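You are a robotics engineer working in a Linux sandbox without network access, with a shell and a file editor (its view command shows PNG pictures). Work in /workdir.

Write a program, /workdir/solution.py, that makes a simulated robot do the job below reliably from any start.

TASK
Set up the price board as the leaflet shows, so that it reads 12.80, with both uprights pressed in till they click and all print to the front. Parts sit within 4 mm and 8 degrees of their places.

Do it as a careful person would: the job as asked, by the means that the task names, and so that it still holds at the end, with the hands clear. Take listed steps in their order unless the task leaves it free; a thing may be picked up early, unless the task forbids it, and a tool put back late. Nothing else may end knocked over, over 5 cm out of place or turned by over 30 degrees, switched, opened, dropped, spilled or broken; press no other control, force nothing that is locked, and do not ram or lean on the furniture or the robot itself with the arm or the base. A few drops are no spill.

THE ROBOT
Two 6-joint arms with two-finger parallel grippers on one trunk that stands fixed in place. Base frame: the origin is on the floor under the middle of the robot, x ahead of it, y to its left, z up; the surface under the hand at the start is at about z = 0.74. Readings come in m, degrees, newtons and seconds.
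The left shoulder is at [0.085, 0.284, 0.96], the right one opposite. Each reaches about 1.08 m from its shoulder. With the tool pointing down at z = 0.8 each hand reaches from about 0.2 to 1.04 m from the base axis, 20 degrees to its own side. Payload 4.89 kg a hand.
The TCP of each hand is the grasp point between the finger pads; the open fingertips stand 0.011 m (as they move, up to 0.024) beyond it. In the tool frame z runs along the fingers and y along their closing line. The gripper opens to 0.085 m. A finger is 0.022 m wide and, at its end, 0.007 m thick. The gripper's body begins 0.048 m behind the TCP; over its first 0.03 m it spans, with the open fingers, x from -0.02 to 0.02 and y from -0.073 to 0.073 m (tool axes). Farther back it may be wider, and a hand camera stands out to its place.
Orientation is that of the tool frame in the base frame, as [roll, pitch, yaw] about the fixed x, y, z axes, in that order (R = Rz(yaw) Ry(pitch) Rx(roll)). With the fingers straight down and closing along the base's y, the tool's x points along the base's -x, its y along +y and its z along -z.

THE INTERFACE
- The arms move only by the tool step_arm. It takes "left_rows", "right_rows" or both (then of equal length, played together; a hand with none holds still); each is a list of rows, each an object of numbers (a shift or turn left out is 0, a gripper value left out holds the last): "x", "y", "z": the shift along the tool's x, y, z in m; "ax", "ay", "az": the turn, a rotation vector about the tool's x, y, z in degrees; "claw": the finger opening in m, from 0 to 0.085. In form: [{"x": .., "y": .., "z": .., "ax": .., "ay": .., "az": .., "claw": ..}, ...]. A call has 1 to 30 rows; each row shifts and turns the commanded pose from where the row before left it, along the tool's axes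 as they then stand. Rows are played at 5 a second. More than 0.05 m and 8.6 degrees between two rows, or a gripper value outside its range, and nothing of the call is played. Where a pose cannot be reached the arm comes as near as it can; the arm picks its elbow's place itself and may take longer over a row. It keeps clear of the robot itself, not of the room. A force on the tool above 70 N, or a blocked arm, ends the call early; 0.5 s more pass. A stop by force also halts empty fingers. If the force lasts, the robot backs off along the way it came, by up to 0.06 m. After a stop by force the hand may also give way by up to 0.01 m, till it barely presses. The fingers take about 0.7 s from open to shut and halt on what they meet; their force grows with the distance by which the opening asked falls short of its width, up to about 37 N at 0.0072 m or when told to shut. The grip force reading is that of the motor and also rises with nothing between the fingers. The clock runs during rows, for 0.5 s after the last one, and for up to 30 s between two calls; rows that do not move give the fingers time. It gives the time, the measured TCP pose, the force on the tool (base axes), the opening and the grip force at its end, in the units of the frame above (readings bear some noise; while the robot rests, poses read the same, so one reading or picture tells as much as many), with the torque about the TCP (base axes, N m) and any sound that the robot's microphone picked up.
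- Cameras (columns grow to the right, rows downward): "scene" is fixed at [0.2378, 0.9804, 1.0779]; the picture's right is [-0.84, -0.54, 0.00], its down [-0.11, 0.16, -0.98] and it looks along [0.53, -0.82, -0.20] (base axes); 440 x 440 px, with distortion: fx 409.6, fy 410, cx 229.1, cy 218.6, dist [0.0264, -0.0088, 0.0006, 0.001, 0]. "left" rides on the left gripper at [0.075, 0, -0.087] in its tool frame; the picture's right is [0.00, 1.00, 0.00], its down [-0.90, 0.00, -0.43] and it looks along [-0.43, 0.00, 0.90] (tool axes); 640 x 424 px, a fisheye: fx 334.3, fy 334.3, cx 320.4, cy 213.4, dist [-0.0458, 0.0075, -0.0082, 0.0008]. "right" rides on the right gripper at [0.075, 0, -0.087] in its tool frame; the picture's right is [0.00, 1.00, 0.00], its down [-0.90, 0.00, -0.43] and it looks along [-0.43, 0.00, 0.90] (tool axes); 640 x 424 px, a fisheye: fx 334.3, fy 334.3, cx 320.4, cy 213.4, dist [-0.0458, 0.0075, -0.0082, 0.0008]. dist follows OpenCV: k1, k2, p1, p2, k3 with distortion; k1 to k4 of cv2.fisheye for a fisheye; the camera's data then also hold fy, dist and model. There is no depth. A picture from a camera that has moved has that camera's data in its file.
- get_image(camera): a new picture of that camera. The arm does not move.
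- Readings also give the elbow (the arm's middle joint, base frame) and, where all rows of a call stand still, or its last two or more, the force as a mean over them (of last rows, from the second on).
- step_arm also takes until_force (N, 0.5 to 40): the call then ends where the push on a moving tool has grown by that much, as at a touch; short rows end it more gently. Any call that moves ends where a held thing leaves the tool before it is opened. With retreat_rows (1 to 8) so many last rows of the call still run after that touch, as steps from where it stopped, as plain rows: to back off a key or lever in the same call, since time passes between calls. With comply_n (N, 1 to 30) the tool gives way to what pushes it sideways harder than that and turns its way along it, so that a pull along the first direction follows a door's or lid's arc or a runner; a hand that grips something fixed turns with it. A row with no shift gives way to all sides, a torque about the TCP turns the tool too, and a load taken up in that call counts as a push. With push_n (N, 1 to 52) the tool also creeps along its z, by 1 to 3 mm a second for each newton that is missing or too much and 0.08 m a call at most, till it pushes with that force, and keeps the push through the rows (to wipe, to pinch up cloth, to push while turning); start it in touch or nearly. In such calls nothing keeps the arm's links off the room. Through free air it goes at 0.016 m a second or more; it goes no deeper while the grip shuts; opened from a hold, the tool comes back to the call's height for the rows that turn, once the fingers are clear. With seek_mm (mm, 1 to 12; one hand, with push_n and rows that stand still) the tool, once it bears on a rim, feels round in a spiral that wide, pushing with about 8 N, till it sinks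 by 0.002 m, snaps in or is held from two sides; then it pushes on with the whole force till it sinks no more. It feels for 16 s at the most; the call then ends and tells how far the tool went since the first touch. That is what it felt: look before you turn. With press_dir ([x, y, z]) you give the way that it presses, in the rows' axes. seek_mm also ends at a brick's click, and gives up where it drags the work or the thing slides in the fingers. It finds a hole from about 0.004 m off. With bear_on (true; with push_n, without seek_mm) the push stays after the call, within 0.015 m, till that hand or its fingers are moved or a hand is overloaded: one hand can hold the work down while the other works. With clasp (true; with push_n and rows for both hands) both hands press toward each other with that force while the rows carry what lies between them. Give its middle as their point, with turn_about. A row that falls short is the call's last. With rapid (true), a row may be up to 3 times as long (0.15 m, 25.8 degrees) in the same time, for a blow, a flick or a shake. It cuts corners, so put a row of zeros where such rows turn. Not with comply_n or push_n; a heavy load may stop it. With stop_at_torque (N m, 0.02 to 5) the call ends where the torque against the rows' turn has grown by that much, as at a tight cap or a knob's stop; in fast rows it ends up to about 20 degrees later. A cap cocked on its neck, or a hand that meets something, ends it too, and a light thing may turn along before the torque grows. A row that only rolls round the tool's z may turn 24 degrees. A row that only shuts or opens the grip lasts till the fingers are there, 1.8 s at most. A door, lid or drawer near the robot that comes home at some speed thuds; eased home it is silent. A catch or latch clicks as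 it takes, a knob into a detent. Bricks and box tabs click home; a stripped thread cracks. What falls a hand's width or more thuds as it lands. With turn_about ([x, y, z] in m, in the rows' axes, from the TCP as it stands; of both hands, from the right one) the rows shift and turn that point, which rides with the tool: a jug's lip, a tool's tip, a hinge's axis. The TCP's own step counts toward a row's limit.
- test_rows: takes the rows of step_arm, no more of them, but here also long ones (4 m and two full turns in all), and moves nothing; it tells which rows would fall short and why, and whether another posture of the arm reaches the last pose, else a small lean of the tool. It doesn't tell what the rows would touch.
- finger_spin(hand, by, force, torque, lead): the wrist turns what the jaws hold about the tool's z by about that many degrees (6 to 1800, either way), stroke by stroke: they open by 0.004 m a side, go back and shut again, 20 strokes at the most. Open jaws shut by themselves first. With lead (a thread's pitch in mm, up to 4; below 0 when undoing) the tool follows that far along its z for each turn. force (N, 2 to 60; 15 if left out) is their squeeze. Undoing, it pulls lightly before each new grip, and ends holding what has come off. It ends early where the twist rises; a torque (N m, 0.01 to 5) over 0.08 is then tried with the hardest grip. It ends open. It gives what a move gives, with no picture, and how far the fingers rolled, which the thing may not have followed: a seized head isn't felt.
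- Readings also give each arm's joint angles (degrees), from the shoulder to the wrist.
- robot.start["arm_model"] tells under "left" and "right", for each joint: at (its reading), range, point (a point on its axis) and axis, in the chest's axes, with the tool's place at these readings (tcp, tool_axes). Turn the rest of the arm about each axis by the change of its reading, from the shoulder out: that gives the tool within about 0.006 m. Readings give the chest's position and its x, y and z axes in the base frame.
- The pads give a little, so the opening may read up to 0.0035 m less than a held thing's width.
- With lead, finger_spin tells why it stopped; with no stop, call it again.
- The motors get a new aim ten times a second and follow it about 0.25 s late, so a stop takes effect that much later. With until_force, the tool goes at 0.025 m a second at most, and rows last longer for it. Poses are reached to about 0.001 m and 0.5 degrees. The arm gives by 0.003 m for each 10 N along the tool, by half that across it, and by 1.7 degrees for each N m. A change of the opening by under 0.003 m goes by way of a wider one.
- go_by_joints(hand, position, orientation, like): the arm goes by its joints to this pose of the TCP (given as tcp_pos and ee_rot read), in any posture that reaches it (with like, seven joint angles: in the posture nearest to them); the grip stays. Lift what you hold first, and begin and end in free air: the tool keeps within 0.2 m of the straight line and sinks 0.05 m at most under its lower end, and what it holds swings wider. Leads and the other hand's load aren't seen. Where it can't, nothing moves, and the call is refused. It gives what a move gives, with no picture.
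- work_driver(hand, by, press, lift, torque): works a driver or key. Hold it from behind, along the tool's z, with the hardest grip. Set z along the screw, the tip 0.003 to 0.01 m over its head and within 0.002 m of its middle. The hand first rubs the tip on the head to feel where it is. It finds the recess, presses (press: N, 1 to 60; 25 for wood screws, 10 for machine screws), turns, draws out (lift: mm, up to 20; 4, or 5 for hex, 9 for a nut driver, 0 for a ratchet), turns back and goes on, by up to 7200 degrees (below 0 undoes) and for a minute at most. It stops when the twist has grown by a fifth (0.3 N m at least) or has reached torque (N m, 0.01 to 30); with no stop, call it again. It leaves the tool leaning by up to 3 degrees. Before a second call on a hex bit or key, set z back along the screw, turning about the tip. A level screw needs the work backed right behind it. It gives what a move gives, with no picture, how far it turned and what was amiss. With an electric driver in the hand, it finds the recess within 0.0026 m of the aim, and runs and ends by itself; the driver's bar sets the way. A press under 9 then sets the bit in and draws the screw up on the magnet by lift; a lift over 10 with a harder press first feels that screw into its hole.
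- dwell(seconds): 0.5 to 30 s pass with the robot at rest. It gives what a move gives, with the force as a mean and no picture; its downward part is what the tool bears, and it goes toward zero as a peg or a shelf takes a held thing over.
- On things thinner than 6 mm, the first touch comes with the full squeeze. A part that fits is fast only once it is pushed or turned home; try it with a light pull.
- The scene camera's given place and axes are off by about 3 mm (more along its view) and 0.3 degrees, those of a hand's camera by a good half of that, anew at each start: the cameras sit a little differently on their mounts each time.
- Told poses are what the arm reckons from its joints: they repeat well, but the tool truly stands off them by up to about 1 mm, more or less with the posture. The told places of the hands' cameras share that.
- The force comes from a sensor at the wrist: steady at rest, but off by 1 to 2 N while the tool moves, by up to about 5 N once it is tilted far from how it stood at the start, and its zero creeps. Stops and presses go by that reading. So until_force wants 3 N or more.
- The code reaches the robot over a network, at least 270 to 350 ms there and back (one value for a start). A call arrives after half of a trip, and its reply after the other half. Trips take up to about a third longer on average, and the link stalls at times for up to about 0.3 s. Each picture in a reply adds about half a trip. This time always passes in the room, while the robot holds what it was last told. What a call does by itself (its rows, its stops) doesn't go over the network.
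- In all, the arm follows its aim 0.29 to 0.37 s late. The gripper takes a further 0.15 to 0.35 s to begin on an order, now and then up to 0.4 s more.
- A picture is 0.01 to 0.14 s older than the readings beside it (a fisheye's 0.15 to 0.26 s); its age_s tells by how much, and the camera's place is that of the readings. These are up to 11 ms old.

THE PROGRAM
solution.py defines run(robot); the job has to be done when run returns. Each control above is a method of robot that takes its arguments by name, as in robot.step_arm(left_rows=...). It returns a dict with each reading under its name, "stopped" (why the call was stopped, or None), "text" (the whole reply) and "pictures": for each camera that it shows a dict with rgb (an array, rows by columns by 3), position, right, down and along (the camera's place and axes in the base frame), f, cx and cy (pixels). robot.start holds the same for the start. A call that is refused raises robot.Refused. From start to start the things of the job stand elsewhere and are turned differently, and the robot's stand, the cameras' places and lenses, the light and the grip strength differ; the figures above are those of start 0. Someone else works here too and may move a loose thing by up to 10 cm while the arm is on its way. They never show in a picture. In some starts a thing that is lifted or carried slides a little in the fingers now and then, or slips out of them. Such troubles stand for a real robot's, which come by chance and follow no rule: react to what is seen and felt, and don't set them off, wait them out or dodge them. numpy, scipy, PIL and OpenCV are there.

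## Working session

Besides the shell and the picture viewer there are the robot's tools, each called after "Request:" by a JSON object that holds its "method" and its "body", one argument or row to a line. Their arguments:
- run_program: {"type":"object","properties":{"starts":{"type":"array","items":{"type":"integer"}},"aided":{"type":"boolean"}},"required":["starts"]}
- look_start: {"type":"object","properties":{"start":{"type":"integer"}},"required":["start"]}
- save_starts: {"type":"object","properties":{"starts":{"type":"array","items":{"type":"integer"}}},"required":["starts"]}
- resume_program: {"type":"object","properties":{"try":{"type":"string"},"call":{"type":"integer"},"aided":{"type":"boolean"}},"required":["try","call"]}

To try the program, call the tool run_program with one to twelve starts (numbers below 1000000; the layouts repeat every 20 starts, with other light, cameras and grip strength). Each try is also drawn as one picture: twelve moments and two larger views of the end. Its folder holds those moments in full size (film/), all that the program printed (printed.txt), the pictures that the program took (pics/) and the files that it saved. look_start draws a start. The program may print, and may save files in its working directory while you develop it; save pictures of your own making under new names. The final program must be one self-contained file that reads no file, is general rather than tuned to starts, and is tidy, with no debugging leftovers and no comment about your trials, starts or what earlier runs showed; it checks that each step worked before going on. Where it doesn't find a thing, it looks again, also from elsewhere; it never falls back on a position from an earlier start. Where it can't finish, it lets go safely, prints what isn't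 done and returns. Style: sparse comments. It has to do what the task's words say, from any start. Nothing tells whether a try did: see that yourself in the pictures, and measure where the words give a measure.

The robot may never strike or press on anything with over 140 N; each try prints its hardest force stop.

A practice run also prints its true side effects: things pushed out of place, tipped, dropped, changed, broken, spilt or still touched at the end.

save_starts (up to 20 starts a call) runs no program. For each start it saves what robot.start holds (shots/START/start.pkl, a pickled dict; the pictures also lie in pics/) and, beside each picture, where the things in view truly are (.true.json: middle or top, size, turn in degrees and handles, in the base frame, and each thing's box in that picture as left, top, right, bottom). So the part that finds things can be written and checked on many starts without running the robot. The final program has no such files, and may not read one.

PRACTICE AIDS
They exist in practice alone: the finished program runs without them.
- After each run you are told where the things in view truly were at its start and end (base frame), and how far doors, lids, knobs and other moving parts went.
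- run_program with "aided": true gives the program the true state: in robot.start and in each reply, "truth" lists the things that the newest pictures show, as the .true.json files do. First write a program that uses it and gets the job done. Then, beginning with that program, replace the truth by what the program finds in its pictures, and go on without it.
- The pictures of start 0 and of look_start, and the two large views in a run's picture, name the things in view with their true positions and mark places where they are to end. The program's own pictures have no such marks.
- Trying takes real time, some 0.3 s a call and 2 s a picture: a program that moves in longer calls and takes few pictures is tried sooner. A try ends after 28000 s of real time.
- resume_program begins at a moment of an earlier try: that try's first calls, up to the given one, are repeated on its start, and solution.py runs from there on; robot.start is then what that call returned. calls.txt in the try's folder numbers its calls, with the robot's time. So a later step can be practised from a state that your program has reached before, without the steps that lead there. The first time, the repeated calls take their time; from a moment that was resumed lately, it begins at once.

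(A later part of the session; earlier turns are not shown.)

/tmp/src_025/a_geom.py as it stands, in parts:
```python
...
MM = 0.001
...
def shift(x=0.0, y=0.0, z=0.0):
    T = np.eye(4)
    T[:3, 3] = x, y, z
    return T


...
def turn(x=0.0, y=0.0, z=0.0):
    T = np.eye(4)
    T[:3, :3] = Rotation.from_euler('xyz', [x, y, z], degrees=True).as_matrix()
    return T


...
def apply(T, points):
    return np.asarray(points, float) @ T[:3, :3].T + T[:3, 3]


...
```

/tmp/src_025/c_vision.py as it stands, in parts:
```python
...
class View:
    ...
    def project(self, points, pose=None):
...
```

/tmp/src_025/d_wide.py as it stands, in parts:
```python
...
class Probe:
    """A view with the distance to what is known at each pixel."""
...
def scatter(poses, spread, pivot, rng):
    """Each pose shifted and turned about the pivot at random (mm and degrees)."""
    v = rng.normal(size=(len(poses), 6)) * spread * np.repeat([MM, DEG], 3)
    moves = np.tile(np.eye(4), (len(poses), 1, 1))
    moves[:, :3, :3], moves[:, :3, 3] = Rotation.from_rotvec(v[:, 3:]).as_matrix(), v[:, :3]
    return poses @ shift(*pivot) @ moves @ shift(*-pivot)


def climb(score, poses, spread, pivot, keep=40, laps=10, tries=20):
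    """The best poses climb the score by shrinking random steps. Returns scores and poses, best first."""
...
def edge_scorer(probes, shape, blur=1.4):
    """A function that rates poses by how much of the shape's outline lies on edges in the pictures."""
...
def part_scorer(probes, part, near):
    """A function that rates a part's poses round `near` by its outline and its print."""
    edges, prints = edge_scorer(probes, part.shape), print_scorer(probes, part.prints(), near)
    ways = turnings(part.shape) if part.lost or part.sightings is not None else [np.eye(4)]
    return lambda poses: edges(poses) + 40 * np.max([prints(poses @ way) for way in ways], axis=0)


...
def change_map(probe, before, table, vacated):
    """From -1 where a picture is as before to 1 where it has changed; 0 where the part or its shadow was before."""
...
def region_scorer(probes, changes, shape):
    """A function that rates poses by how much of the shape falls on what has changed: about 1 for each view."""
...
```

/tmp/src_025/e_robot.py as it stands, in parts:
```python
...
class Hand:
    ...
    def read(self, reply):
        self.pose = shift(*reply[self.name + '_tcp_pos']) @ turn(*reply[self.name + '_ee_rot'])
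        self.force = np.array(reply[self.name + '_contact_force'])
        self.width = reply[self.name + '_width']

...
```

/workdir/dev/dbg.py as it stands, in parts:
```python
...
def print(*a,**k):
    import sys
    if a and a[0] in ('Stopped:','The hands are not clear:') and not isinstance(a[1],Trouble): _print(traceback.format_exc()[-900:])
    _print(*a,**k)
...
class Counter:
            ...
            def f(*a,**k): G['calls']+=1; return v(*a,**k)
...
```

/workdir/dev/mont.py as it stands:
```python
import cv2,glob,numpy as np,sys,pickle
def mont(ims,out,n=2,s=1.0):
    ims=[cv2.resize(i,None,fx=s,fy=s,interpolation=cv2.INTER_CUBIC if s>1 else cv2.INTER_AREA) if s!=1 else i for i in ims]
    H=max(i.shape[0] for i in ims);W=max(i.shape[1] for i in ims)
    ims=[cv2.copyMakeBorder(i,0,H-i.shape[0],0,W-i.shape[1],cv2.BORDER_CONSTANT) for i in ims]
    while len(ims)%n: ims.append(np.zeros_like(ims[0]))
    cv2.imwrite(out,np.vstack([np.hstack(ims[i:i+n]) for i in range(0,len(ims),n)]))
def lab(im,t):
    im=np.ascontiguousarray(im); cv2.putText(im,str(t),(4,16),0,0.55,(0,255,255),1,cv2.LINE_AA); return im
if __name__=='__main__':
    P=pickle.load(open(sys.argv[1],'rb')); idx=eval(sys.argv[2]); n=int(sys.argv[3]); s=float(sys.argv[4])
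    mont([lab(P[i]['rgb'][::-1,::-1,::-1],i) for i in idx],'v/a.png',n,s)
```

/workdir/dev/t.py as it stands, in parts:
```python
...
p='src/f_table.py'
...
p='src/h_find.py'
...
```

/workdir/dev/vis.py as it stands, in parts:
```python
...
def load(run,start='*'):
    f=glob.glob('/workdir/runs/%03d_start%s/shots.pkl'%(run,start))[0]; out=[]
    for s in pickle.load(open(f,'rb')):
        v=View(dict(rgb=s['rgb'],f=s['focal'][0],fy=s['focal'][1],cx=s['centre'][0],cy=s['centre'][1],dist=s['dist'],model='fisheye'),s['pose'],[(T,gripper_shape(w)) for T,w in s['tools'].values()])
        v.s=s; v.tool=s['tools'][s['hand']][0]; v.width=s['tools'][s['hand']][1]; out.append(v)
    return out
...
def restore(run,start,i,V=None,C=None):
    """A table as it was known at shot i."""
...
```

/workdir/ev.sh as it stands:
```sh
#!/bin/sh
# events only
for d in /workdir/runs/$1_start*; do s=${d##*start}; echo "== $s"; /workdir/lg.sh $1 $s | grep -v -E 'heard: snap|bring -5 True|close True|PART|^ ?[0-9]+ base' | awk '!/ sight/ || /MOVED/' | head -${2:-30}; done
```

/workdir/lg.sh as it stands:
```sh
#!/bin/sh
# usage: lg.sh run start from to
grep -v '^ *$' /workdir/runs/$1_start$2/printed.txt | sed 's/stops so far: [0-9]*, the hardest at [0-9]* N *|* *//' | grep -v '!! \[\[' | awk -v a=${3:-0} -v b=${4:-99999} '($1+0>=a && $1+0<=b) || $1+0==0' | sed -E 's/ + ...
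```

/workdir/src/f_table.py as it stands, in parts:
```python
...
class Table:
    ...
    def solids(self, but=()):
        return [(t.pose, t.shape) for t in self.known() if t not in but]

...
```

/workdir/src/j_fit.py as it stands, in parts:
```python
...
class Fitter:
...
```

Request:
{"method": "run_program", "body": {
  "starts": [166,139,108,131,113,115,104]
}}

```text
start 166: the program ran to its end; ended at 1561 s after 664 calls; force stops 0; side effects: none; picture: runs/026_start166/film.png
truly, at the start (base frame, m): price board base middle [0.99, -0.069, 0.764], turned -10.0 degrees; figure one tile middle [0.687, 0.206, 0.783], turned -80.0 degrees; figure two tile middle [0.765, 0.286, 0.783], turned -80.0 degrees; figure eight tile middle [0.665, 0.336, 0.783], turned -80.0 degrees; figure zero tile middle [0.753, 0.351, 0.783], turned -80.0 degrees; unit tile middle [0.864, 0.236, 0.783], turned -80.0 degrees; name panel middle [0.83, -0.325, 0.785], turned -90.0 degrees; offer panel middle [0.755, -0.325, 0.768], turned -90.0 degrees; top rail middle [0.658, 0.015, 0.751], turned -69.0 degrees; star flash middle [0.853, 0.301, 0.795], turned -80.0 degrees; grooved upright middle [0.907, -0.275, 0.85], turned -90.0 degrees; grooved upright middle [0.907, -0.375, 0.85], turned -90.0 degrees; figure seven tile middle [0.676, 0.271, 0.783], turned -80.0 degrees; figure four tile middle [0.776, 0.221, 0.783], turned -80.0 degrees; figure rack middle [0.784, 0.29, 0.752], turned -80.0 degrees
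truly, at the end (base frame, m): price board base middle [0.772, -0.004, 0.764], turned -89.0 degrees; figure one tile middle [0.73, 0.092, 0.789], turned -89.0 degrees; figure two tile middle [0.731, 0.047, 0.789], turned -89.0 degrees; figure eight tile middle [0.732, -0.009, 0.789], turned -89.0 degrees; figure zero tile middle [0.733, -0.055, 0.789], turned -89.0 degrees; unit tile middle [0.735, -0.103, 0.789], turned -89.0 degrees; name panel middle [0.807, -0.003, 0.861], turned -89.0 degrees; offer panel middle [0.807, -0.003, 0.918], turned -89.0 degrees; top rail middle [0.807, -0.003, 0.951], turned -89.0 degrees; star flash middle [0.807, -0.002, 0.99], turned -90.0 degrees; grooved upright middle [0.81, -0.115, 0.856], turned -89.0 degrees; grooved upright middle [0.804, 0.109, 0.856], turned -89.0 degrees; figure seven tile middle [0.677, 0.271, 0.783], turned -80.0 degrees

1532   bring -5 False [-0.5 0.3 0.5 0.2 0.0 -0.4]
1538   sight #274 ba 0.80/223 st 0.75/18 L0.92  at [0.1 -0.8 0.7 0.7 0.3 -1.1]
1552 final un 0.79/1.2 ti 0.75/0.4 ti 0.63/0.2 ti 0.64/0.8 ti 0.68/0.6 na 0.98/1.0 of 1.00/1.7 st 0.72/1.6
The price board is set up.
1561 cpu 226

start 139: the program ran to its end; ended at 813 s after 400 calls; force stops 0; side effects: none; picture: runs/026_start139/film.png
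truly, at the start (base frame, m): price board base middle [0.743, 0.063, 0.764], turned 2.0 degrees; figure one tile middle [0.635, 0.209, 0.783], turned -84.0 degrees; figure two tile middle [0.718, 0.283, 0.783], turned -84.0 degrees; figure eight tile middle [0.622, 0.34, 0.783], turned -84.0 degrees; figure zero tile middle [0.712, 0.349, 0.783], turned -84.0 degrees; unit tile middle [0.814, 0.226, 0.783], turned -84.0 degrees; name panel middle [0.794, -0.329, 0.785], turned -89.0 degrees; offer panel middle [0.719, -0.331, 0.768], turned -89.0 degrees; top rail middle [0.577, -0.276, 0.751], turned -93.0 degrees; star flash middle [0.807, 0.292, 0.795], turned -84.0 degrees; grooved upright middle [0.87, -0.277, 0.85], turned -89.0 degrees; grooved upright middle [0.872, -0.377, 0.85], turned -89.0 degrees; figure seven tile middle [0.629, 0.274, 0.783], turned -84.0 degrees; figure four tile middle [0.725, 0.217, 0.783], turned -84.0 degrees; figure rack middle [0.738, 0.285, 0.752], turned -84.0 degrees; frame rack middle [0.764, -0.33, 0.757], turned -89.0 degrees
truly, at the end (base frame, m): price board base middle [0.696, -0.017, 0.764], turned -88.0 degrees; figure one tile middle [0.653, 0.08, 0.789], turned -89.0 degrees; figure two tile middle [0.654, 0.033, 0.789], turned -88.0 degrees; figure eight tile middle [0.656, -0.022, 0.789], turned -88.0 degrees; figure zero tile middle [0.657, -0.069, 0.789], turned -89.0 degrees; unit tile middle [0.658, -0.116, 0.789], turned -88.0 degrees; name panel middle [0.731, -0.017, 0.861], turned -88.0 degrees; offer panel middle [0.731, -0.017, 0.918], turned -88.0 degrees; top rail middle [0.731, -0.016, 0.951], turned -88.0 degrees; star flash middle [0.729, -0.016, 0.99], turned -88.0 degrees; grooved upright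 middle [0.734, -0.128, 0.856], turned -88.0 degrees; grooved upright middle [0.727, 0.096, 0.856], turned -89.0 degrees; figure seven tile middle [0.628, 0.274, 0.783], turned -84.0 degrees; figure four tile middle [0.724, 0.217, 0.783], turned -84.0 degrees; figure rack middle [0.738, 0.285, 0.752], turned -84.0 degrees
783   bring -5 False [0.5 -0.2 0.1 -0.0 -0.2 -0.1]
 789   sight #162 ba 0.83/248 st 0.68/17 L0.90  at [0.3 -0.6 0.3 0.7 -0.3 -0.3]
 804 final un 0.93/0.6 ti 0.93/0.6 ti 0.73/0.5 ti 0.86/0.5 ti 0.82/0.4 na 0.98/1.3 of 1.00/1.6 st 0.81/1.4
The price board is set up.
 812 cpu 88

start 108: the program ran to its end; ended at 854 s after 418 calls; force stops 0; side effects: none; picture: runs/026_start108/film.png
truly, at the start (base frame, m): price board base middle [0.802, 0.097, 0.764], turned -82.0 degrees; figure one tile middle [0.684, 0.337, 0.783], turned -98.0 degrees; figure two tile middle [0.782, 0.39, 0.783], turned -98.0 degrees; figure eight tile middle [0.702, 0.467, 0.783], turned -98.0 degrees; figure zero tile middle [0.791, 0.455, 0.783], turned -98.0 degrees; unit tile middle [0.862, 0.313, 0.783], turned -98.0 degrees; name panel middle [0.83, -0.225, 0.785], turned -90.0 degrees; offer panel middle [0.755, -0.225, 0.768], turned -90.0 degrees; top rail middle [0.692, -0.225, 0.759], turned -90.0 degrees; star flash middle [0.871, 0.378, 0.795], turned -98.0 degrees; grooved upright middle [0.907, -0.175, 0.85], turned -90.0 degrees; grooved upright middle [0.907, -0.275, 0.85], turned -90.0 degrees; figure seven tile middle [0.693, 0.402, 0.783], turned -98.0 degrees; figure four tile middle [0.773, 0.325, 0.783], turned -98.0 degrees; frame rack middle [0.8, -0.225, 0.757], turned -90.0 degrees; figure rack middle [0.802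, 0.387, 0.752], turned -98.0 degrees
truly, at the end (base frame, m): price board base middle [0.742, 0.097, 0.764], turned -89.0 degrees; figure one tile middle [0.7, 0.194, 0.789], turned -90.0 degrees; figure two tile middle [0.701, 0.148, 0.789], turned -90.0 degrees; figure eight tile middle [0.702, 0.092, 0.789], turned -90.0 degrees; figure zero tile middle [0.703, 0.046, 0.789], turned -89.0 degrees; unit tile middle [0.703, -0.001, 0.789], turned -88.0 degrees; name panel middle [0.776, 0.097, 0.861], turned -89.0 degrees; offer panel middle [0.776, 0.097, 0.918], turned -89.0 degrees; top rail middle [0.777, 0.098, 0.951], turned -89.0 degrees; star flash middle [0.776, 0.098, 0.99], turned -88.0 degrees; grooved upright middle [0.779, -0.014, 0.856], turned -89.0 degrees; grooved upright middle [0.774, 0.21, 0.856], turned -89.0 degrees; figure seven tile middle [0.692, 0.402, 0.783], turned -98.0 degrees
 824   bring -5 False [-0.0 -0.8 0.2 -0.1 -0.0 0.1]
 830   sight #167 ba 0.83/240 st 0.76/19 L0.94  at [-0.2 0.3 0.2 0.7 0.0 0.5]
 845 final un 0.86/2.2 ti 0.71/0.4 ti 0.63/0.4 ti 0.79/0.1 ti 0.75/0.4 na 0.96/3.0 of 1.00/1.6 st 0.66/0.9
The price board is set up.
 853 cpu 100

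start 131: the program ran to its end; ended at 794 s after 381 calls; force stops 0; side effects: none; picture: runs/026_start131/film.png
truly, at the start (base frame, m): price board base middle [0.674, -0.015, 0.764], turned -40.0 degrees; figure one tile middle [0.572, 0.225, 0.783], turned -92.0 degrees; figure two tile middle [0.664, 0.287, 0.783], turned -92.0 degrees; figure eight tile middle [0.577, 0.357, 0.783], turned -92.0 degrees; figure zero tile middle [0.667, 0.353, 0.783], turned -92.0 degrees; unit tile middle [0.752, 0.218, 0.783], turned -92.0 degrees; name panel middle [0.765, -0.341, 0.785], turned -82.0 degrees; offer panel middle [0.691, -0.352, 0.768], turned -82.0 degrees; top rail middle [0.528, -0.421, 0.751], turned -94.0 degrees; star flash middle [0.754, 0.284, 0.795], turned -92.0 degrees; grooved upright middle [0.834, -0.28, 0.85], turned -82.0 degrees; grooved upright middle [0.848, -0.379, 0.85], turned -82.0 degrees; figure four tile middle [0.662, 0.221, 0.783], turned -92.0 degrees; figure seven tile middle [0.574, 0.291, 0.783], turned -92.0 degrees; frame rack middle [0.735, -0.345, 0.757], turned -82.0 degrees; figure rack middle [0.684, 0.286, 0.752], turned -92.0 degrees
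truly, at the end (base frame, m): price board base middle [0.675, -0.014, 0.764], turned -88.0 degrees; figure one tile middle [0.633, 0.082, 0.789], turned -89.0 degrees; figure two tile middle [0.635, 0.036, 0.789], turned -88.0 degrees; figure eight tile middle [0.635, -0.02, 0.789], turned -89.0 degrees; figure zero tile middle [0.636, -0.065, 0.789], turned -89.0 degrees; unit tile middle [0.638, -0.113, 0.789], turned -89.0 degrees; name panel middle [0.71, -0.014, 0.861], turned -88.0 degrees; offer panel middle [0.71, -0.013, 0.918], turned -88.0 degrees; top rail middle [0.71, -0.013, 0.951], turned -89.0 degrees; star flash middle [0.709, -0.013, 0.99], turned -89.0 degrees; grooved upright middle [0.713, -0.125, 0.856], turned -88.0 degrees; grooved upright middle [0.707, 0.099, 0.856], turned -88.0 degrees; figure seven tile middle [0.575, 0.291, 0.783], turned -92.0 degrees; figure four tile middle [0.663, 0.221, 0.783], turned -92.0 degrees; figure rack middle [0.685, 0.286, 0.752], turned -92.0 degrees; frame rack middle [0.735, -0.345, 0.757], turned -82.0 degrees
.5 -0.3 0.2 -0.0]
 769   sight #155 ba 0.81/237 st 0.76/19 L0.91 MOVED [0.4 -2.0 0.0 2.2 -0.1 -0.2] at [0.3 -2.1 0.6 1.9 0.0 -0.2]
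 784 final un 0.86/3.0 ti 0.61/0.7 ti 0.60/0.5 ti 0.70/0.4 ti 0.64/0.5 na 0.98/1.9 of 1.00/1.4 st 0.75/2.0
The price board is set up.
 793 cpu 85

start 113: the program ran to its end; ended at 802 s after 393 calls; force stops 0; side effects: none; picture: runs/026_start113/film.png
truly, at the start (base frame, m): price board base middle [0.856, -0.179, 0.764], turned -177.0 degrees; figure one tile middle [0.593, 0.119, 0.783], turned -86.0 degrees; figure two tile middle [0.679, 0.19, 0.783], turned -86.0 degrees; figure eight tile middle [0.585, 0.251, 0.783], turned -86.0 degrees; figure zero tile middle [0.675, 0.256, 0.783], turned -86.0 degrees; unit tile middle [0.773, 0.13, 0.783], turned -86.0 degrees; name panel middle [0.754, -0.428, 0.785], turned -87.0 degrees; offer panel middle [0.679, -0.432, 0.768], turned -87.0 degrees; top rail middle [0.534, -0.454, 0.751], turned 92.0 degrees; star flash middle [0.768, 0.196, 0.795], turned -86.0 degrees; grooved upright middle [0.829, -0.375, 0.85], turned -87.0 degrees; grooved upright middle [0.833, -0.475, 0.85], turned -87.0 degrees; figure seven tile middle [0.589, 0.185, 0.783], turned -86.0 degrees; figure four tile middle [0.683, 0.124, 0.783], turned -86.0 degrees; figure rack middle [0.699, 0.191, 0.752], turned -86.0 degrees; frame rack middle [0.724, -0.43, 0.757], turned -87.0 degrees
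truly, at the end (base frame, m): price board base middle [0.677, -0.11, 0.764], turned -90.0 degrees; figure one tile middle [0.637, -0.012, 0.789], turned -90.0 degrees; figure two tile middle [0.637, -0.058, 0.789], turned -90.0 degrees; figure eight tile middle [0.637, -0.113, 0.789], turned -90.0 degrees; figure zero tile middle [0.636, -0.159, 0.789], turned -90.0 degrees; unit tile middle [0.636, -0.207, 0.789], turned -90.0 degrees; name panel middle [0.711, -0.11, 0.861], turned -90.0 degrees; offer panel middle [0.711, -0.11, 0.918], turned -90.0 degrees; top rail middle [0.711, -0.11, 0.951], turned 90.0 degrees; star flash middle [0.711, -0.11, 0.99], turned -91.0 degrees; grooved upright middle [0.711, -0.222, 0.856], turned -91.0 degrees; grooved upright middle [0.712, 0.002, 0.856], turned -90.0 degrees; figure seven tile middle [0.589, 0.185, 0.783], turned -87.0 degrees; figure four tile middle [0.683, 0.124, 0.783], turned -86.0 degrees; figure rack middle [0.699, 0.191, 0.752], turned -87.0 degrees; frame rack middle [0.724, -0.43, 0.757], turned -87.0 degrees
]
 772   bring -5 True [-0.1 0.1 0.6 -0.1 0.2 0.3]
 778   sight #158 ba 0.87/242 st 0.71/17 L0.92  at [-0.0 -1.0 0.8 0.6 0.3 -0.8]
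 793 final un 0.89/0.6 ti 0.86/0.5 ti 0.83/0.5 ti 0.82/0.7 ti 0.86/0.7 na 1.00/1.8 of 1.00/2.4 st 0.69/2.0
The price board is set up.
 801 cpu 87

start 115: the program ran to its end; ended at 798 s after 391 calls; force stops 0; side effects: none; picture: runs/026_start115/film.png
truly, at the start (base frame, m): price board base middle [1.002, -0.106, 0.764], turned 164.0 degrees; figure one tile middle [0.68, 0.184, 0.783], turned -89.0 degrees; figure two tile middle [0.769, 0.252, 0.783], turned -89.0 degrees; figure eight tile middle [0.678, 0.316, 0.783], turned -89.0 degrees; figure zero tile middle [0.768, 0.318, 0.783], turned -89.0 degrees; unit tile middle [0.86, 0.188, 0.783], turned -89.0 degrees; name panel middle [0.826, -0.388, 0.785], turned -80.0 degrees; offer panel middle [0.752, -0.401, 0.768], turned -80.0 degrees; top rail middle [0.69, -0.412, 0.759], turned -80.0 degrees; star flash middle [0.859, 0.253, 0.795], turned -89.0 degrees; grooved upright middle [0.893, -0.325, 0.85], turned -80.0 degrees; grooved upright middle [0.91, -0.424, 0.85], turned -80.0 degrees; figure seven tile middle [0.679, 0.25, 0.783], turned -89.0 degrees; figure four tile middle [0.77, 0.186, 0.783], turned -89.0 degrees; figure rack middle [0.789, 0.252, 0.752], turned -89.0 degrees; frame rack middle [0.796, -0.393, 0.757], turned -80.0 degrees
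truly, at the end (base frame, m): price board base middle [0.753, -0.051, 0.764], turned -91.0 degrees; figure one tile middle [0.714, 0.047, 0.789], turned -91.0 degrees; figure two tile middle [0.713, 0.001, 0.789], turned -91.0 degrees; figure eight tile middle [0.713, -0.055, 0.789], turned -91.0 degrees; figure zero tile middle [0.712, -0.101, 0.789], turned -90.0 degrees; unit tile middle [0.712, -0.149, 0.789], turned -90.0 degrees; name panel middle [0.788, -0.051, 0.861], turned -91.0 degrees; offer panel middle [0.787, -0.051, 0.918], turned -91.0 degrees; top rail middle [0.788, -0.051, 0.951], turned 89.0 degrees; star flash middle [0.788, -0.051, 0.99], turned -92.0 degrees; grooved upright middle [0.787, -0.164, 0.856], turned -91.0 degrees; grooved upright middle [0.789, 0.06, 0.856], turned -91.0 degrees; figure seven tile middle [0.679, 0.25, 0.783], turned -89.0 degrees; figure four tile middle [0.77, 0.186, 0.783], turned -89.0 degrees
2]
 768   bring -5 False [-0.1 0.2 0.5 0.0 0.1 0.1]
 774   sight #157 ba 0.86/243 st 0.72/18 L0.93  at [0.4 -0.9 0.6 0.7 0.3 -0.5]
 789 final un 0.89/0.5 ti 0.93/0.8 ti 0.73/0.2 ti 0.82/0.3 ti 0.79/0.4 na 0.96/1.6 of 1.00/2.1 st 0.72/1.4
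The price board is set up.
 797 cpu 86

start 104: the program ran to its end; ended at 866 s after 417 calls; force stops 0; side effects: none; picture: runs/026_start104/film.png
truly, at the start (base frame, m): price board base middle [0.935, 0.018, 0.764], turned 169.0 degrees; figure one tile middle [0.561, 0.273, 0.783], turned -90.0 degrees; figure two tile middle [0.651, 0.339, 0.783], turned -90.0 degrees; figure eight tile middle [0.561, 0.405, 0.783], turned -90.0 degrees; figure zero tile middle [0.651, 0.405, 0.783], turned -90.0 degrees; unit tile middle [0.741, 0.273, 0.783], turned -90.0 degrees; name panel middle [0.748, -0.261, 0.785], turned -101.0 degrees; offer panel middle [0.674, -0.247, 0.768], turned -101.0 degrees; top rail middle [0.612, -0.235, 0.759], turned -101.0 degrees; star flash middle [0.74, 0.339, 0.795], turned -90.0 degrees; grooved upright middle [0.833, -0.226, 0.85], turned -101.0 degrees; grooved upright middle [0.814, -0.324, 0.85], turned -101.0 degrees; figure seven tile middle [0.561, 0.339, 0.783], turned -90.0 degrees; figure four tile middle [0.651, 0.273, 0.783], turned -90.0 degrees; figure rack middle [0.671, 0.339, 0.752], turned -90.0 degrees; frame rack middle [0.718, -0.255, 0.757], turned -101.0 degrees
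truly, at the end (base frame, m): price board base middle [0.662, 0.065, 0.764], turned -91.0 degrees; figure one tile middle [0.624, 0.164, 0.789], turned -91.0 degrees; figure two tile middle [0.623, 0.118, 0.789], turned -92.0 degrees; figure eight tile middle [0.622, 0.062, 0.789], turned -91.0 degrees; figure zero tile middle [0.621, 0.016, 0.789], turned -92.0 degrees; unit tile middle [0.62, -0.031, 0.789], turned -92.0 degrees; name panel middle [0.697, 0.064, 0.861], turned -91.0 degrees; offer panel middle [0.697, 0.065, 0.918], turned -91.0 degrees; top rail middle [0.697, 0.065, 0.951], turned -91.0 degrees; star flash middle [0.696, 0.065, 0.99], turned -91.0 degrees; grooved upright middle [0.695, -0.047, 0.856], turned -92.0 degrees; grooved upright middle [0.7, 0.177, 0.856], turned -91.0 degrees; figure seven tile middle [0.561, 0.339, 0.783], turned -90.0 degrees; figure four tile middle [0.651, 0.273, 0.783], turned -90.0 degrees; figure rack middle [0.671, 0.339, 0.752], turned -90.0 degrees; frame rack middle [0.718, -0.255, 0.757], turned -101.0 degrees
]
 835   bring -5 True [-0.7 0.5 1.2 0.1 0.4 -0.1]
 841   sight #165 ba 0.82/255 st 0.68/17 L0.95  at [-0.1 1.2 0.5 -0.3 0.1 -0.2]
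 857 final un 0.89/0.8 ti 0.86/0.7 ti 0.77/0.5 ti 0.78/0.5 ti 0.79/0.2 na 1.00/1.6 of 1.00/2.2 st 0.72/0.9
The price board is set up.
 865 cpu 90
```

```bash
cd /workdir; ./ev.sh 026 60
```

```text
== 104
 420 sight #79 ba 0.54/118 ti 0.74/29 L-1.00 MOVED [-1.7 -0.1 -2.1 -0.1 2.0 0.1] at [-1.6 -0.6 4.6 0.2 2.0 0.2]
 481 sight #90 ba 0.90/155 up 0.93/63 L-1.00 MOVED [0.2 -1.1 2.3 -0.5 0.0 -0.2] at [1.6 -1.8 39.0 -0.3 -0.2 0.1]
 545 sight #103 ba 0.83/186 up 0.82/31 L-1.00 MOVED [-0.3 -4.3 3.2 -1.9 0.3 -0.0] at [-2.8 -4.1 150.3 -2.1 0.3 -0.2]
 857 final un 0.89/0.8 ti 0.86/0.7 ti 0.77/0.5 ti 0.78/0.5 ti 0.79/0.2 na 1.00/1.6 of 1.00/2.2 st 0.72/0.9
The price board is set up.
 865 cpu 90
== 108
 402 sight #82 ba 0.89/118 up 0.97/38 L-1.00 MOVED [0.3 -2.1 0.9 -0.5 0.1 -0.0] at [-0.5 -1.2 149.0 -0.5 -0.2 -0.1]
 467 !! heard: thud | stopped in row 22 (right hand): the held thing left the tool [[742.0, 328.0, 886.0, 84.8], [760.0, 210.0, 1021.0, 0.0]]
 467 TROUBLE a part slipped out of the right hand
 509 pin #99 up 0.94/216 region 2.24 2.21 [787.6 165.9 854.8]
 509 found [787.6 165.9 854.8] up [0.0, 0.0, 1.0] 11s
 509 recognise 0 [[0.86, 0.87, 0.88], [0.4, 0.54]]
 537 sight #103 ba 0.87/154 up 0.93/37 L-1.00 MOVED [-0.8 -3.4 1.6 -0.5 0.4 0.0] at [-0.7 -3.2 149.3 -0.5 0.3 -0.2]
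 636 sight #124 ba 0.76/186 na 0.98/127 L0.90 MOVED [-0.0 2.2 0.4 2.1 0.0 -0.1] at [0.3 2.6 1.7 2.1 0.1 -0.0]
 804 sight #159 ba 0.84/248 st 0.54/20 L0.90 MOVED [-0.0 1.3 -3.9 -0.1 -2.2 -0.5] at [1.6 -0.6 65.0 -0.0 -1.8 -0.8]
 810 sight #161 ba 0.84/249 st 0.73/24 L0.89 MOVED [0.7 -2.1 0.4 -1.5 1.0 -0.4] at [0.0 -2.2 28.9 -1.4 0.9 -0.2]
 824 bring -5 False [-0.0 -0.8 0.2 -0.1 -0.0 0.1]
 845 final un 0.86/2.2 ti 0.71/0.4 ti 0.63/0.4 ti 0.79/0.1 ti 0.75/0.4 na 0.96/3.0 of 1.00/1.6 st 0.66/0.9
The price board is set up.
 853 cpu 100
== 113
 419 sight #84 ba 0.91/157 up 0.92/60 L-1.00 MOVED [0.2 -1.0 2.4 -0.3 -0.0 0.2] at [0.2 -1.3 40.5 -0.3 -0.1 0.1]
 485 sight #97 ba 0.82/168 up 0.97/62 L-1.00 MOVED [-0.2 -0.6 2.4 -0.0 0.1 0.1] at [0.3 0.4 40.1 -0.1 -0.2 0.0]
 793 final un 0.89/0.6 ti 0.86/0.5 ti 0.83/0.5 ti 0.82/0.7 ti 0.86/0.7 na 1.00/1.8 of 1.00/2.4 st 0.69/2.0
The price board is set up.
 801 cpu 87
== 115
 115 bring -5 False [0.2 0.1 0.2 0.2 0.1 0.2]
 226 sight #43 ba 0.82/244 ti 0.76/41 L0.85 MOVED [-1.4 -0.0 -3.3 -0.0 0.8 0.6] at [1.1 0.9 59.5 0.1 0.6 0.9]
 243 bring -5 False [0.1 0.6 -0.1 -0.1 0.4 0.1]
 413 sight #82 ba 0.87/117 up 0.97/37 L-1.00 MOVED [0.0 -2.6 1.2 -0.5 0.2 -0.0] at [0.3 -3.9 150.8 -0.5 0.4 0.1]
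 768 bring -5 False [-0.1 0.2 0.5 0.0 0.1 0.1]
 789 final un 0.89/0.5 ti 0.93/0.8 ti 0.73/0.2 ti 0.82/0.3 ti 0.79/0.4 na 0.96/1.6 of 1.00/2.1 st 0.72/1.4
The price board is set up.
 797 cpu 86
== 131
 279 sight #56 ba 0.70/199 ti 0.77/41 L-1.00 MOVED [-1.0 0.3 -2.5 0.1 0.7 0.1] at [-1.6 0.3 26.5 0.2 0.8 0.4]
 285 sight #58 ba 0.71/202 ti 0.84/32 L-1.00 MOVED [0.1 0.1 3.8 -0.0 -0.3 0.1] at [-0.2 -0.2 10.9 -0.2 -0.1 0.1]
 295 sight #60 ba 0.68/207 ti 0.73/33 L0.91 MOVED [-0.1 0.5 -4.0 -2.0 0.1 0.5] at [-0.5 0.4 -2.1 -2.2 0.3 0.7]
 400 sight #80 ba 0.82/110 up 0.95/35 L-1.00 MOVED [0.3 -3.1 1.5 -0.7 -0.2 -0.0] at [-1.2 -3.4 149.2 -0.9 0.0 0.4]
 408 sight #82 ba 0.85/152 up 0.97/60 L-1.00 MOVED [0.3 -0.2 2.1 0.4 0.0 0.1] at [-1.5 -0.5 40.2 0.4 0.4 0.1]
 476 sight #95 ba 0.81/160 up 0.98/62 L-1.00 MOVED [-0.4 -0.8 2.2 -1.3 -0.0 -0.2] at [-1.0 -0.3 40.5 -1.2 -0.2 -0.3]
 533 sight #106 ba 0.76/191 na 0.93/75 L0.92 MOVED [-0.5 -0.8 -5.6 -0.5 0.4 -0.2] at [-0.2 -0.4 172.6 -0.8 0.4 -0.2]
 685 sight #136 ba 0.72/126 to 0.99/90 L0.74 MOVED [0.8 -0.2 2.1 -0.8 -0.3 -0.3] at [2.1 0.4 62.3 -0.5 -0.0 -0.7]
 769 sight #155 ba 0.81/237 st 0.76/19 L0.91 MOVED [0.4 -2.0 0.0 2.2 -0.1 -0.2] at [0.3 -2.1 0.6 1.9 0.0 -0.2]
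 784 final un 0.86/3.0 ti 0.61/0.7 ti 0.60/0.5 ti 0.70/0.4 ti 0.64/0.5 na 0.98/1.9 of 1.00/1.4 st 0.75/2.0
The price board is set up.
 793 cpu 85
== 139
 124 sight #25 ba 0.81/235 un 0.75/36 L0.90 MOVED [-0.1 -0.1 0.1 2.7 -0.3 0.6] at [0.2 0.1 0.3 2.8 -0.3 0.4]
 183 bring -5 False [-0.6 0.6 0.4 -0.1 0.4 -0.1]
 427 sight #86 ba 0.90/165 up 0.92/61 L-1.00 MOVED [-0.1 -1.7 2.6 -0.1 0.1 0.1] at [0.5 -2.1 40.8 0.1 0.2 -0.0]
 489 sight #99 ba 0.86/195 up 1.00/39 L-1.00 MOVED [0.6 -2.3 0.2 -0.2 -0.2 -0.0] at [0.7 -5.0 148.9 0.3 -0.0 0.6]
 497 sight #101 ba 0.86/178 up 0.94/63 L-1.00 MOVED [-0.2 -1.1 -3.7 -0.5 0.1 0.1] at [1.8 0.7 35.2 -0.6 -0.2 -0.3]
 508 bring -5 False [-0.0 0.7 -4.1 0.3 -0.3 -0.2]
 766 sight #156 ba 0.82/235 st 0.70/21 L0.88 MOVED [2.4 -0.5 1.1 -1.4 0.4 -0.3] at [2.3 -0.0 70.6 -1.2 0.5 -0.1]
 783 bring -5 False [0.5 -0.2 0.1 -0.0 -0.2 -0.1]
 804 final un 0.93/0.6 ti 0.93/0.6 ti 0.73/0.5 ti 0.86/0.5 ti 0.82/0.4 na 0.98/1.3 of 1.00/1.6 st 0.81/1.4
The price board is set up.
 812 cpu 88
== 166
 175 sight #31 ba 0.86/252 un 0.81/39 L0.90 MOVED [-0.4 0.1 -0.1 2.2 0.0 0.4] at [-0.0 0.1 0.6 2.3 -0.1 0.3]
 221 sight #40 ba 0.84/239 ti 0.64/34 L-1.00 MOVED [0.1 0.3 -3.1 0.2 0.3 0.1] at [-0.4 0.5 26.6 0.4 0.4 0.1]
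 288 sight #55 ba 0.79/224 ti 0.53/19 L-1.00 MOVED [-1.2 -0.3 -2.6 -0.2 2.3 0.2] at [-1.3 -0.3 4.1 -0.2 2.2 -0.0]
 292 bring -5 False [-0.7 -0.3 -1.6 -0.2 0.4 -0.0]
 335 !! heard: thud | stopped in row 13 (left hand): the held thing left the tool [[730.0, 48.0, 970.0, 0.0], [614.0, 24.0, 864.0, 84.7]]
 335 TROUBLE a part slipped out of the left hand
 372 pin #68 ti 0.29/26 region 1.86 1.56 [742. 144.4 768.7]
 391 pin #71 ti 0.48/20 region -0.64 -0.66 [725.4 36.7 762.2]
 407 pin #74 ti 0.24/16 region -0.02 -0.02 [767. 285.9 788. ]
 407 TROUBLE the tile 2 fell and was not found again
 447 pin #81 ti 0.39/33 region 1.83 1.37 [743.4 142.3 767.8]
 467 pin #84 ti 0.31/19 region 1.17 1.26 [735.3 136.6 748.5]
 488 pin #87 ti 0.14/7 region 0.00 0.00 [1170.2 498.8 747.9]
 504 pin #90 ti 0.56/23 region -0.74 -0.56 [729.1 53.9 762.2]
 520 pin #93 ti 0.13/8 region -0.14 0.00 [766.8 285.4 788. ]
 520 TROUBLE the tile 2 fell and was not found again
 560 pin #100 ti 0.28/20 region 1.87 1.68 [738.3 138.5 756.3]
 577 pin #103 ti 0.50/27 region 1.01 0.97 [739.4 125.1 766.6]
 593 pin #106 ti 0.02/1 region 0.00 0.00 [1187.5 505.4 743.6]
 612 pin #109 ti 0.44/27 region -0.58 -1.27 [732.6 44.8 789.8]
 628 pin #112 ti 0.12/8 region -0.12 0.00 [767. 284.3 785.4]
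 628 TROUBLE the tile 2 fell and was not found again
 669 pin #119 ti 0.40/40 region 1.82 1.30 [736.4 143.8 773.9]
 689 pin #122 ti 0.36/13 region 1.40 0.77 [769.6 148.5 740.8]
 707 pin #125 ti 0.34/21 region -0.74 -1.27 [733.1 46.1 788.5]
 723 pin #128 ti 0.19/12 region -0.22 -0.01 [767. 284.8 788.2]
 723 TROUBLE the tile 2 fell and was not found again
 764 pin #135 ti 0.65/40 region 0.99 1.06 [751. 128.5 764.3]
 781 pin #138 ti 0.33/22 region 1.80 1.61 [737.7 139.7 756.1]
 797 pin #141 ti 0.21/9 region 1.03 0.73 [769.3 150.2 741.5]
 816 pin #144 ti 0.32/20 region -0.62 -1.27 [733.9 44.8 789.2]
 832 pin #147 ti 0.19/13 region -0.07 -0.01 [767.3 287.2 786.7]
 832 found [751. 128.5 764.3] up [0.32, 0.15, 0.94] 21s
 832 recognise 4 [[0.11], [], [0.1], []]
 853 recognise 4 [[0.11], [], [0.1], []]
 864 meet 120 69 [(array([867. , 85. , 883.9]), array([0.1, -0.9, -0.4])), (array([854.9, 53.3, 979.9]), array([0.2, 0.1, -1. ]))] 0s
 864 held #151 ti 0.68/36 L0.21 [-23.6 -0.5 -2.5 -0.0 -2.7 -0.1]
 864 recognise 2 [[0.11, 0.21], [], [0.1, 0.06], []]
 878 !! heard: thud | stopped in row 22 (left hand): the held thing left the tool [[830.0, -66.0, 908.0, 0.0], [501.0, -435.0, 1100.0, 84.7]]
 878 TROUBLE a part slipped out of the left hand
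 915 pin #157 ti 0.88/77 region 2.20 2.12 [861.8 -110.2 749.4]
 915 found [861.8 -110.2 749.4] up [-0.21, 0.97, 0.13] 10s
 915 recognise 2 [[], [0.04, 0.05, 0.06], [], [0.06, 0.06, 0.08]]
 938 recognise 2 [[], [0.04, 0.05, 0.06], [], [0.06, 0.06, 0.08]]
 942 !! heard: thud | stopped in row 13 (right hand): the held thing left the tool [[500.0, 404.0, 1100.0, 85.1], [865.0, -26.0, 903.0, 0.0]]
 942 TROUBLE a part slipped out of the right hand
 979 pin #165 ti 0.86/93 region 1.99 1.96 [928.1 -132.3 741.9]
 979 found [928.1 -132.3 741.9] up [0.01, -1.0, -0.01] 11s
 979 recognise 2 [[0.03, 0.05, 0.04], [], [0.07, 0.04, 0.09], []]
1001 recognise 2 [[0.03, 0.05, 0.04], [], [0.07, 0.04, 0.09], []]
1010 meet 128 100 [(array([783.4, 109.2, 927.1]), array([-0. , -0.9, -0.3])), (array([763.8, -17.1, 882.9]), array([0.2, 0.6, -0.8]))] 0s
1010 held #169 ti 1.00/53 L0.00 [0.3 -0.5 -0.2 -0.2 0.0 -0.3]
1010 recognise 0 [[0.03, 0.05, 0.04, 0.0], [0.78], [0.07, 0.04, 0.09, 0.0], [0.37]]
1030 meet 16 1 [(array([868.3, -24.7, 941.3]), array([0.2, -0.8, -0.6])), (array([878.9, -98.9, 905.1]), array([0.2, 0.6, -0.7]))] 0s
1030 held #171 ti 0.98/41 L-1.00 [-0.1 -0.3 0.9 -0.4 -0.0 -0.0]
1142 sight #192 ba 0.62/155 ti 0.70/30 L0.78 MOVED [0.1 0.5 -3.7 -0.1 0.6 1.0] at [-0.1 0.7 -1.9 0.2 0.6 1.0]
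1248 sight #212 ba 0.83/190 up 0.94/44 L-1.00 MOVED [0.2 -0.8 -15.9 3.2 0.0 0.0] at [-0.6 -2.2 131.4 3.6 -0.1 0.2]
1266 bring -5 False [-0.1 0.3 1.0 0.3 -0.0 -0.0]
1516 sight #268 ba 0.86/234 st 0.62/25 L0.88 MOVED [1.7 0.4 -5.1 0.9 -0.6 0.9] at [4.1 -0.6 64.3 1.4 -0.3 1.1]
1532 bring -5 False [-0.5 0.3 0.5 0.2 0.0 -0.4]
```

```bash
cd /workdir; export OMP_NUM_THREADS=1 OPENBLAS_NUM_THREADS=1; python - <<'E'
exec(open('/workdir/dev/vis.py').read())
V=load(26,166)
P=np.array([742,140,760])*MM
ims=[]
for i in (64,65,66,67,68,69,70,135,136):
    v=V[i]; u=v.project(P); x,y=int(u[0]),int(u[1]); x=np.clip(x,80,560); y=np.clip(y,80,344)
    im=(255*(v.rgb[y-80:y+80,x-80:x+80,::-1]/255)**0.7).astype(np.uint8)[::-1,::-1]
    ims.append(lab(cv2.resize(im,None,fx=2.5,fy=2.5,interpolation=cv2.INTER_CUBIC),str(i)))
mont(ims,'/workdir/v/a.png',3,1)
E
```

```text
(no output)
```

View /workdir/v/a.png

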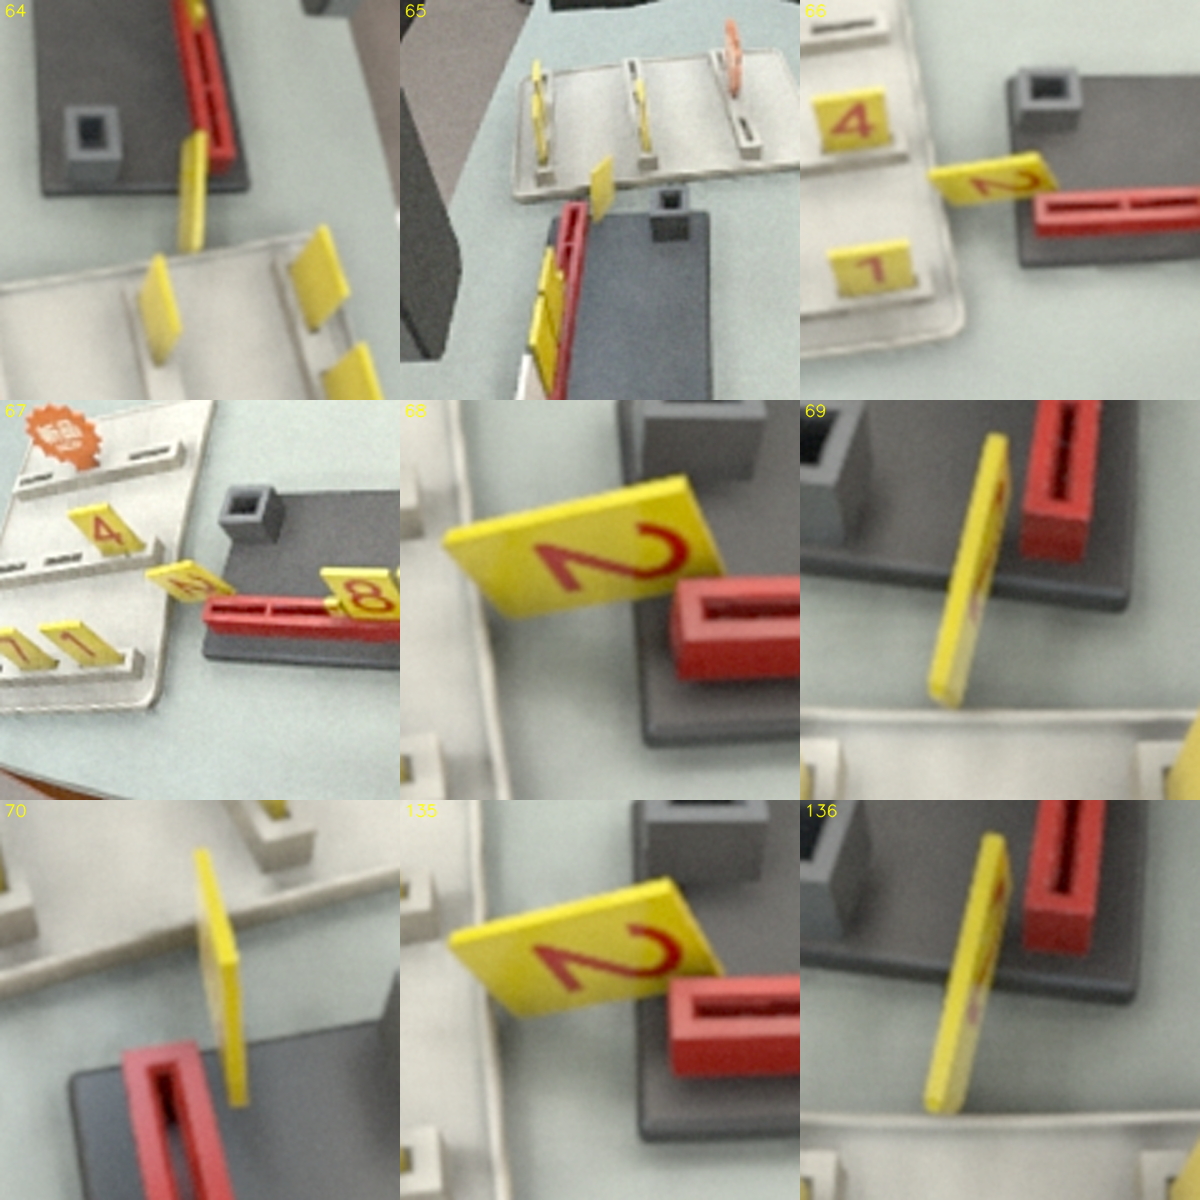

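```bash
cd /workdir; cat dev/pd.py; cat dev/sk.py; ls runs/*/cases.pkl | wc -l
```

```text
# pin_down again on recorded falls
exec(open('/workdir/dev/vis.py').read())
for run,st in eval(sys.argv[1]):
  V=load(run,st); C=pickle.load(open('/workdir/runs/%03d_start%d/cases.pkl'%(run,st),'rb')); last=None
  for c in C['cases']:
    if 'pose' not in c or not c['tries']: continue
    nos,poses,old=min(c['tries'],key=lambda k:np.linalg.norm(apply(k[2],(0,0,.02))-apply(c['pose'],(0,0,.02))) if 0 else 0); rig,t,_=restore(run,st,nos[0],V,C); p=t.things[c['index']]; p.lost=True; f=Fitter(t)
    mid=apply(old,p.shape.middle)
    if last is not None and np.linalg.norm(mid-last)<0.003: continue
    last=mid
    f.finder.before=[V[k] for k in c['before']]; f.finder.vacated=(c['vacated'],p.shape)
    probes=[Probe(v,t.solids()) for v in V[c['first']:c['first']+4]]
    region=region_scorer(probes,[change_map(a,b,t.z,f.finder.vacated) for a,b in zip(probes,f.finder.before)],p.shape)
    b,vs=f.finder.pin_down(p,[V[k] for k in nos],region,poses,[c['vacated']]+c['likely'])
    print(run,st,p.name,'%.2f/%d'%(b.match,b.seen),apply(b.pose,p.shape.middle)/MM,b.pose[2,:3],'moved',(apply(b.pose,p.shape.middle)-mid)/MM,old[2,:3],flush=True)
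exec(open('/workdir/dev/vis.py').read())
import time
todo=[]
for d in sorted(glob.glob('/workdir/runs/0*/cases.pkl')):
    run,start=map(int,d.split('/')[-2].split('_start'))
    if run>=int(os.environ.get('R0',13)): todo.append((run,start))
for run,start in todo[int(sys.argv[1])::2]:
    C=pickle.load(open('/workdir/runs/%03d_start%d/cases.pkl'%(run,start),'rb'))
    if not isinstance(C,dict) or not C['cases']: continue
    V=load(run,start)
    for n,c in enumerate(C['cases']):
        if (run,start)==(18,24): c['pose']=planar(0.7,0.062,-91,0.928)
        if 'pose' not in c or c['first']+4>len(V) or (run,start)==(18,24) and n==2: continue
        try: rig,t,V=restore(run,start,c['first'],V,C)
        except Exception as e: print(run,start,'skip',repr(e)[:40]); break
        part=t.things[c['index']]; f=Finder(t); f.before=[V[b] for b in c['before']]; f.vacated=(c['vacated'],part.shape)
        L=c['likely']; L=[L[0]@at(z=z) for z in np.arange(0,132 if 'name' in part.name else 58 if 'offer' in part.name else 18,15)] if L else []
        t0=time.process_time(); region,groups=f.rough_poses(part,V[c['first']:c['first']+4],[c['vacated']]+L)
        d=[np.linalg.norm(apply(g[0],part.shape.middle)-apply(c['pose'],part.shape.middle))/MM for g in groups]
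        print(run,start,n,part.name,np.round(d).astype(int),'%.0fs'%(time.process_time()-t0),flush=True)
53
```

```bash
cd /workdir; export OMP_NUM_THREADS=1 OPENBLAS_NUM_THREADS=1; cat > dev/t1.py <<'E'
exec(open('/workdir/dev/vis.py').read())
import time
run,st=26,166
V=load(run,st); C=pickle.load(open('/workdir/runs/%03d_start%d/cases.pkl'%(run,st),'rb'))
for c in C['cases'][:4]:
    nos,poses,old=c['tries'][0]; rig,t,_=restore(run,st,nos[0],V,C); p=t.things[c['index']]; p.lost=True; f=Fitter(t)
    f.finder.before=[V[k] for k in c['before']]; f.finder.vacated=(c['vacated'],p.shape)
    probes=[Probe(v,t.solids()) for v in V[c['first']:c['first']+4]]
    region=region_scorer(probes,[change_map(a,b,t.z,f.finder.vacated) for a,b in zip(probes,f.finder.before)],p.shape)
    near=[Probe(V[k],t.solids()) for k in nos]; looks=part_scorer(near,p,poses[0]); rng=np.random.default_rng(0); m=p.shape.middle
    print(len(poses),'group',[ (np.round(P[2,:3],1).tolist()) for P in poses[:4]],region(poses[:4]),looks(poses[:4]))
    for blur in (1.4,3,5):
        t0=time.process_time(); e=edge_scorer(near,p.shape,blur)
        S=np.array([poses[rng.integers(len(poses))]@shift(*m)@turn(y=rng.uniform(0,180))@shift(*-m) for _ in range(2000)]); S=scatter(S,(5,5,5,8,8,8),m,rng)
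        sc,P=climb(lambda P:e(P)+10*region(P),S,4,m,40,10)
        sc,P=climb(lambda P:looks(P)+10*region(P),P,2,m,12,8)
        print(blur,apply(P[0],m)/MM,P[0][2,:3],'reg %.2f looks %.1f'%(region(P[:1])[0],looks(P[:1])[0]),sc[:4],'%.0fs'%(time.process_time()-t0))
E
python dev/t1.py
```

```text
25 group [[-0.8, 0.6, -0.2], [-0.8, 0.6, -0.2], [-0.7, 0.6, -0.2], [-0.8, 0.6, -0.1]] [1.86 1.81 1.79 1.76] [-30.04 -26.38 -25.51 -21.78]
1.4 [748.02 144.15 770.29] [ 0.97 -0.01  0.24] reg 1.42 looks 42.2 [56.5  30.9  29.74 17.99] 2s
3 [747.87 142.49 769.06] [ 0.92 -0.03  0.4 ] reg 1.42 looks 62.1 [76.3  69.54 28.63 20.45] 2s
5 [741.34 142.99 769.45] [-0.87  0.32 -0.37] reg 1.48 looks 11.3 [26.1  25.26 20.69 18.84] 2s
25 group [[0.7, -0.6, -0.2], [0.7, -0.6, -0.3], [0.7, -0.6, -0.2], [0.7, -0.7, -0.1]] [1.83 1.74 1.8  1.83] [-32.98 -20.16 -32.82 -26.8 ]
1.4 [742.19 142.01 769.83] [-0.89 -0.28  0.36] reg 1.41 looks 12.4 [26.57 25.73 21.37 17.37] 2s
3 [741.9  140.17 770.26] [-0.84 -0.25  0.49] reg 1.32 looks 6.5 [19.71 16.38 15.21 14.28] 2s
5 [748.41 142.14 771.51] [-0.91  0.08  0.4 ] reg 1.44 looks 59.0 [73.44 25.73 25.47 20.31] 2s
25 group [[-0.6, 0.8, -0.1], [-0.6, 0.8, -0.1], [-0.6, 0.8, -0.1], [-0.6, 0.8, -0.1]] [1.87 1.89 1.89 1.82] [-27.62 -23.06 -27.15 -24.82]
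1.4 [742.43 143.19 771.59] [0.91 0.23 0.36] reg 1.38 looks 13.9 [27.69 20.76 20.49 17.8 ] 2s
3 [740.76 142.29 770.69] [0.85 0.35 0.4 ] reg 1.53 looks 9.0 [24.31 23.33 21.06 20.94] 2s
5 [740.19 142.39 770.82] [-0.86  0.36 -0.36] reg 1.49 looks 10.5 [25.38 22.36 21.89 21.02] 2s
25 group [[0.7, -0.6, -0.2], [0.7, -0.6, -0.2], [0.6, -0.8, -0.1], [-0.6, 0.8, -0.1]] [1.82 1.86 1.88 1.82] [-33.96 -26.95 -32.02 -27.12]
1.4 [742.63 143.86 768.56] [-0.88 -0.34  0.32] reg 1.50 looks 4.6 [19.62 19.11 18.82 18.55] 2s
3 [740.35 142.54 771.49] [ 0.86 -0.32 -0.41] reg 1.42 looks 11.7 [25.95 24.73 19.97 19.12] 2s
5 [737.94 138.42 756.26] [-0.51  0.84 -0.2 ] reg 1.61 looks 4.8 [20.86 19.15 17.89 17.31] 2s
```

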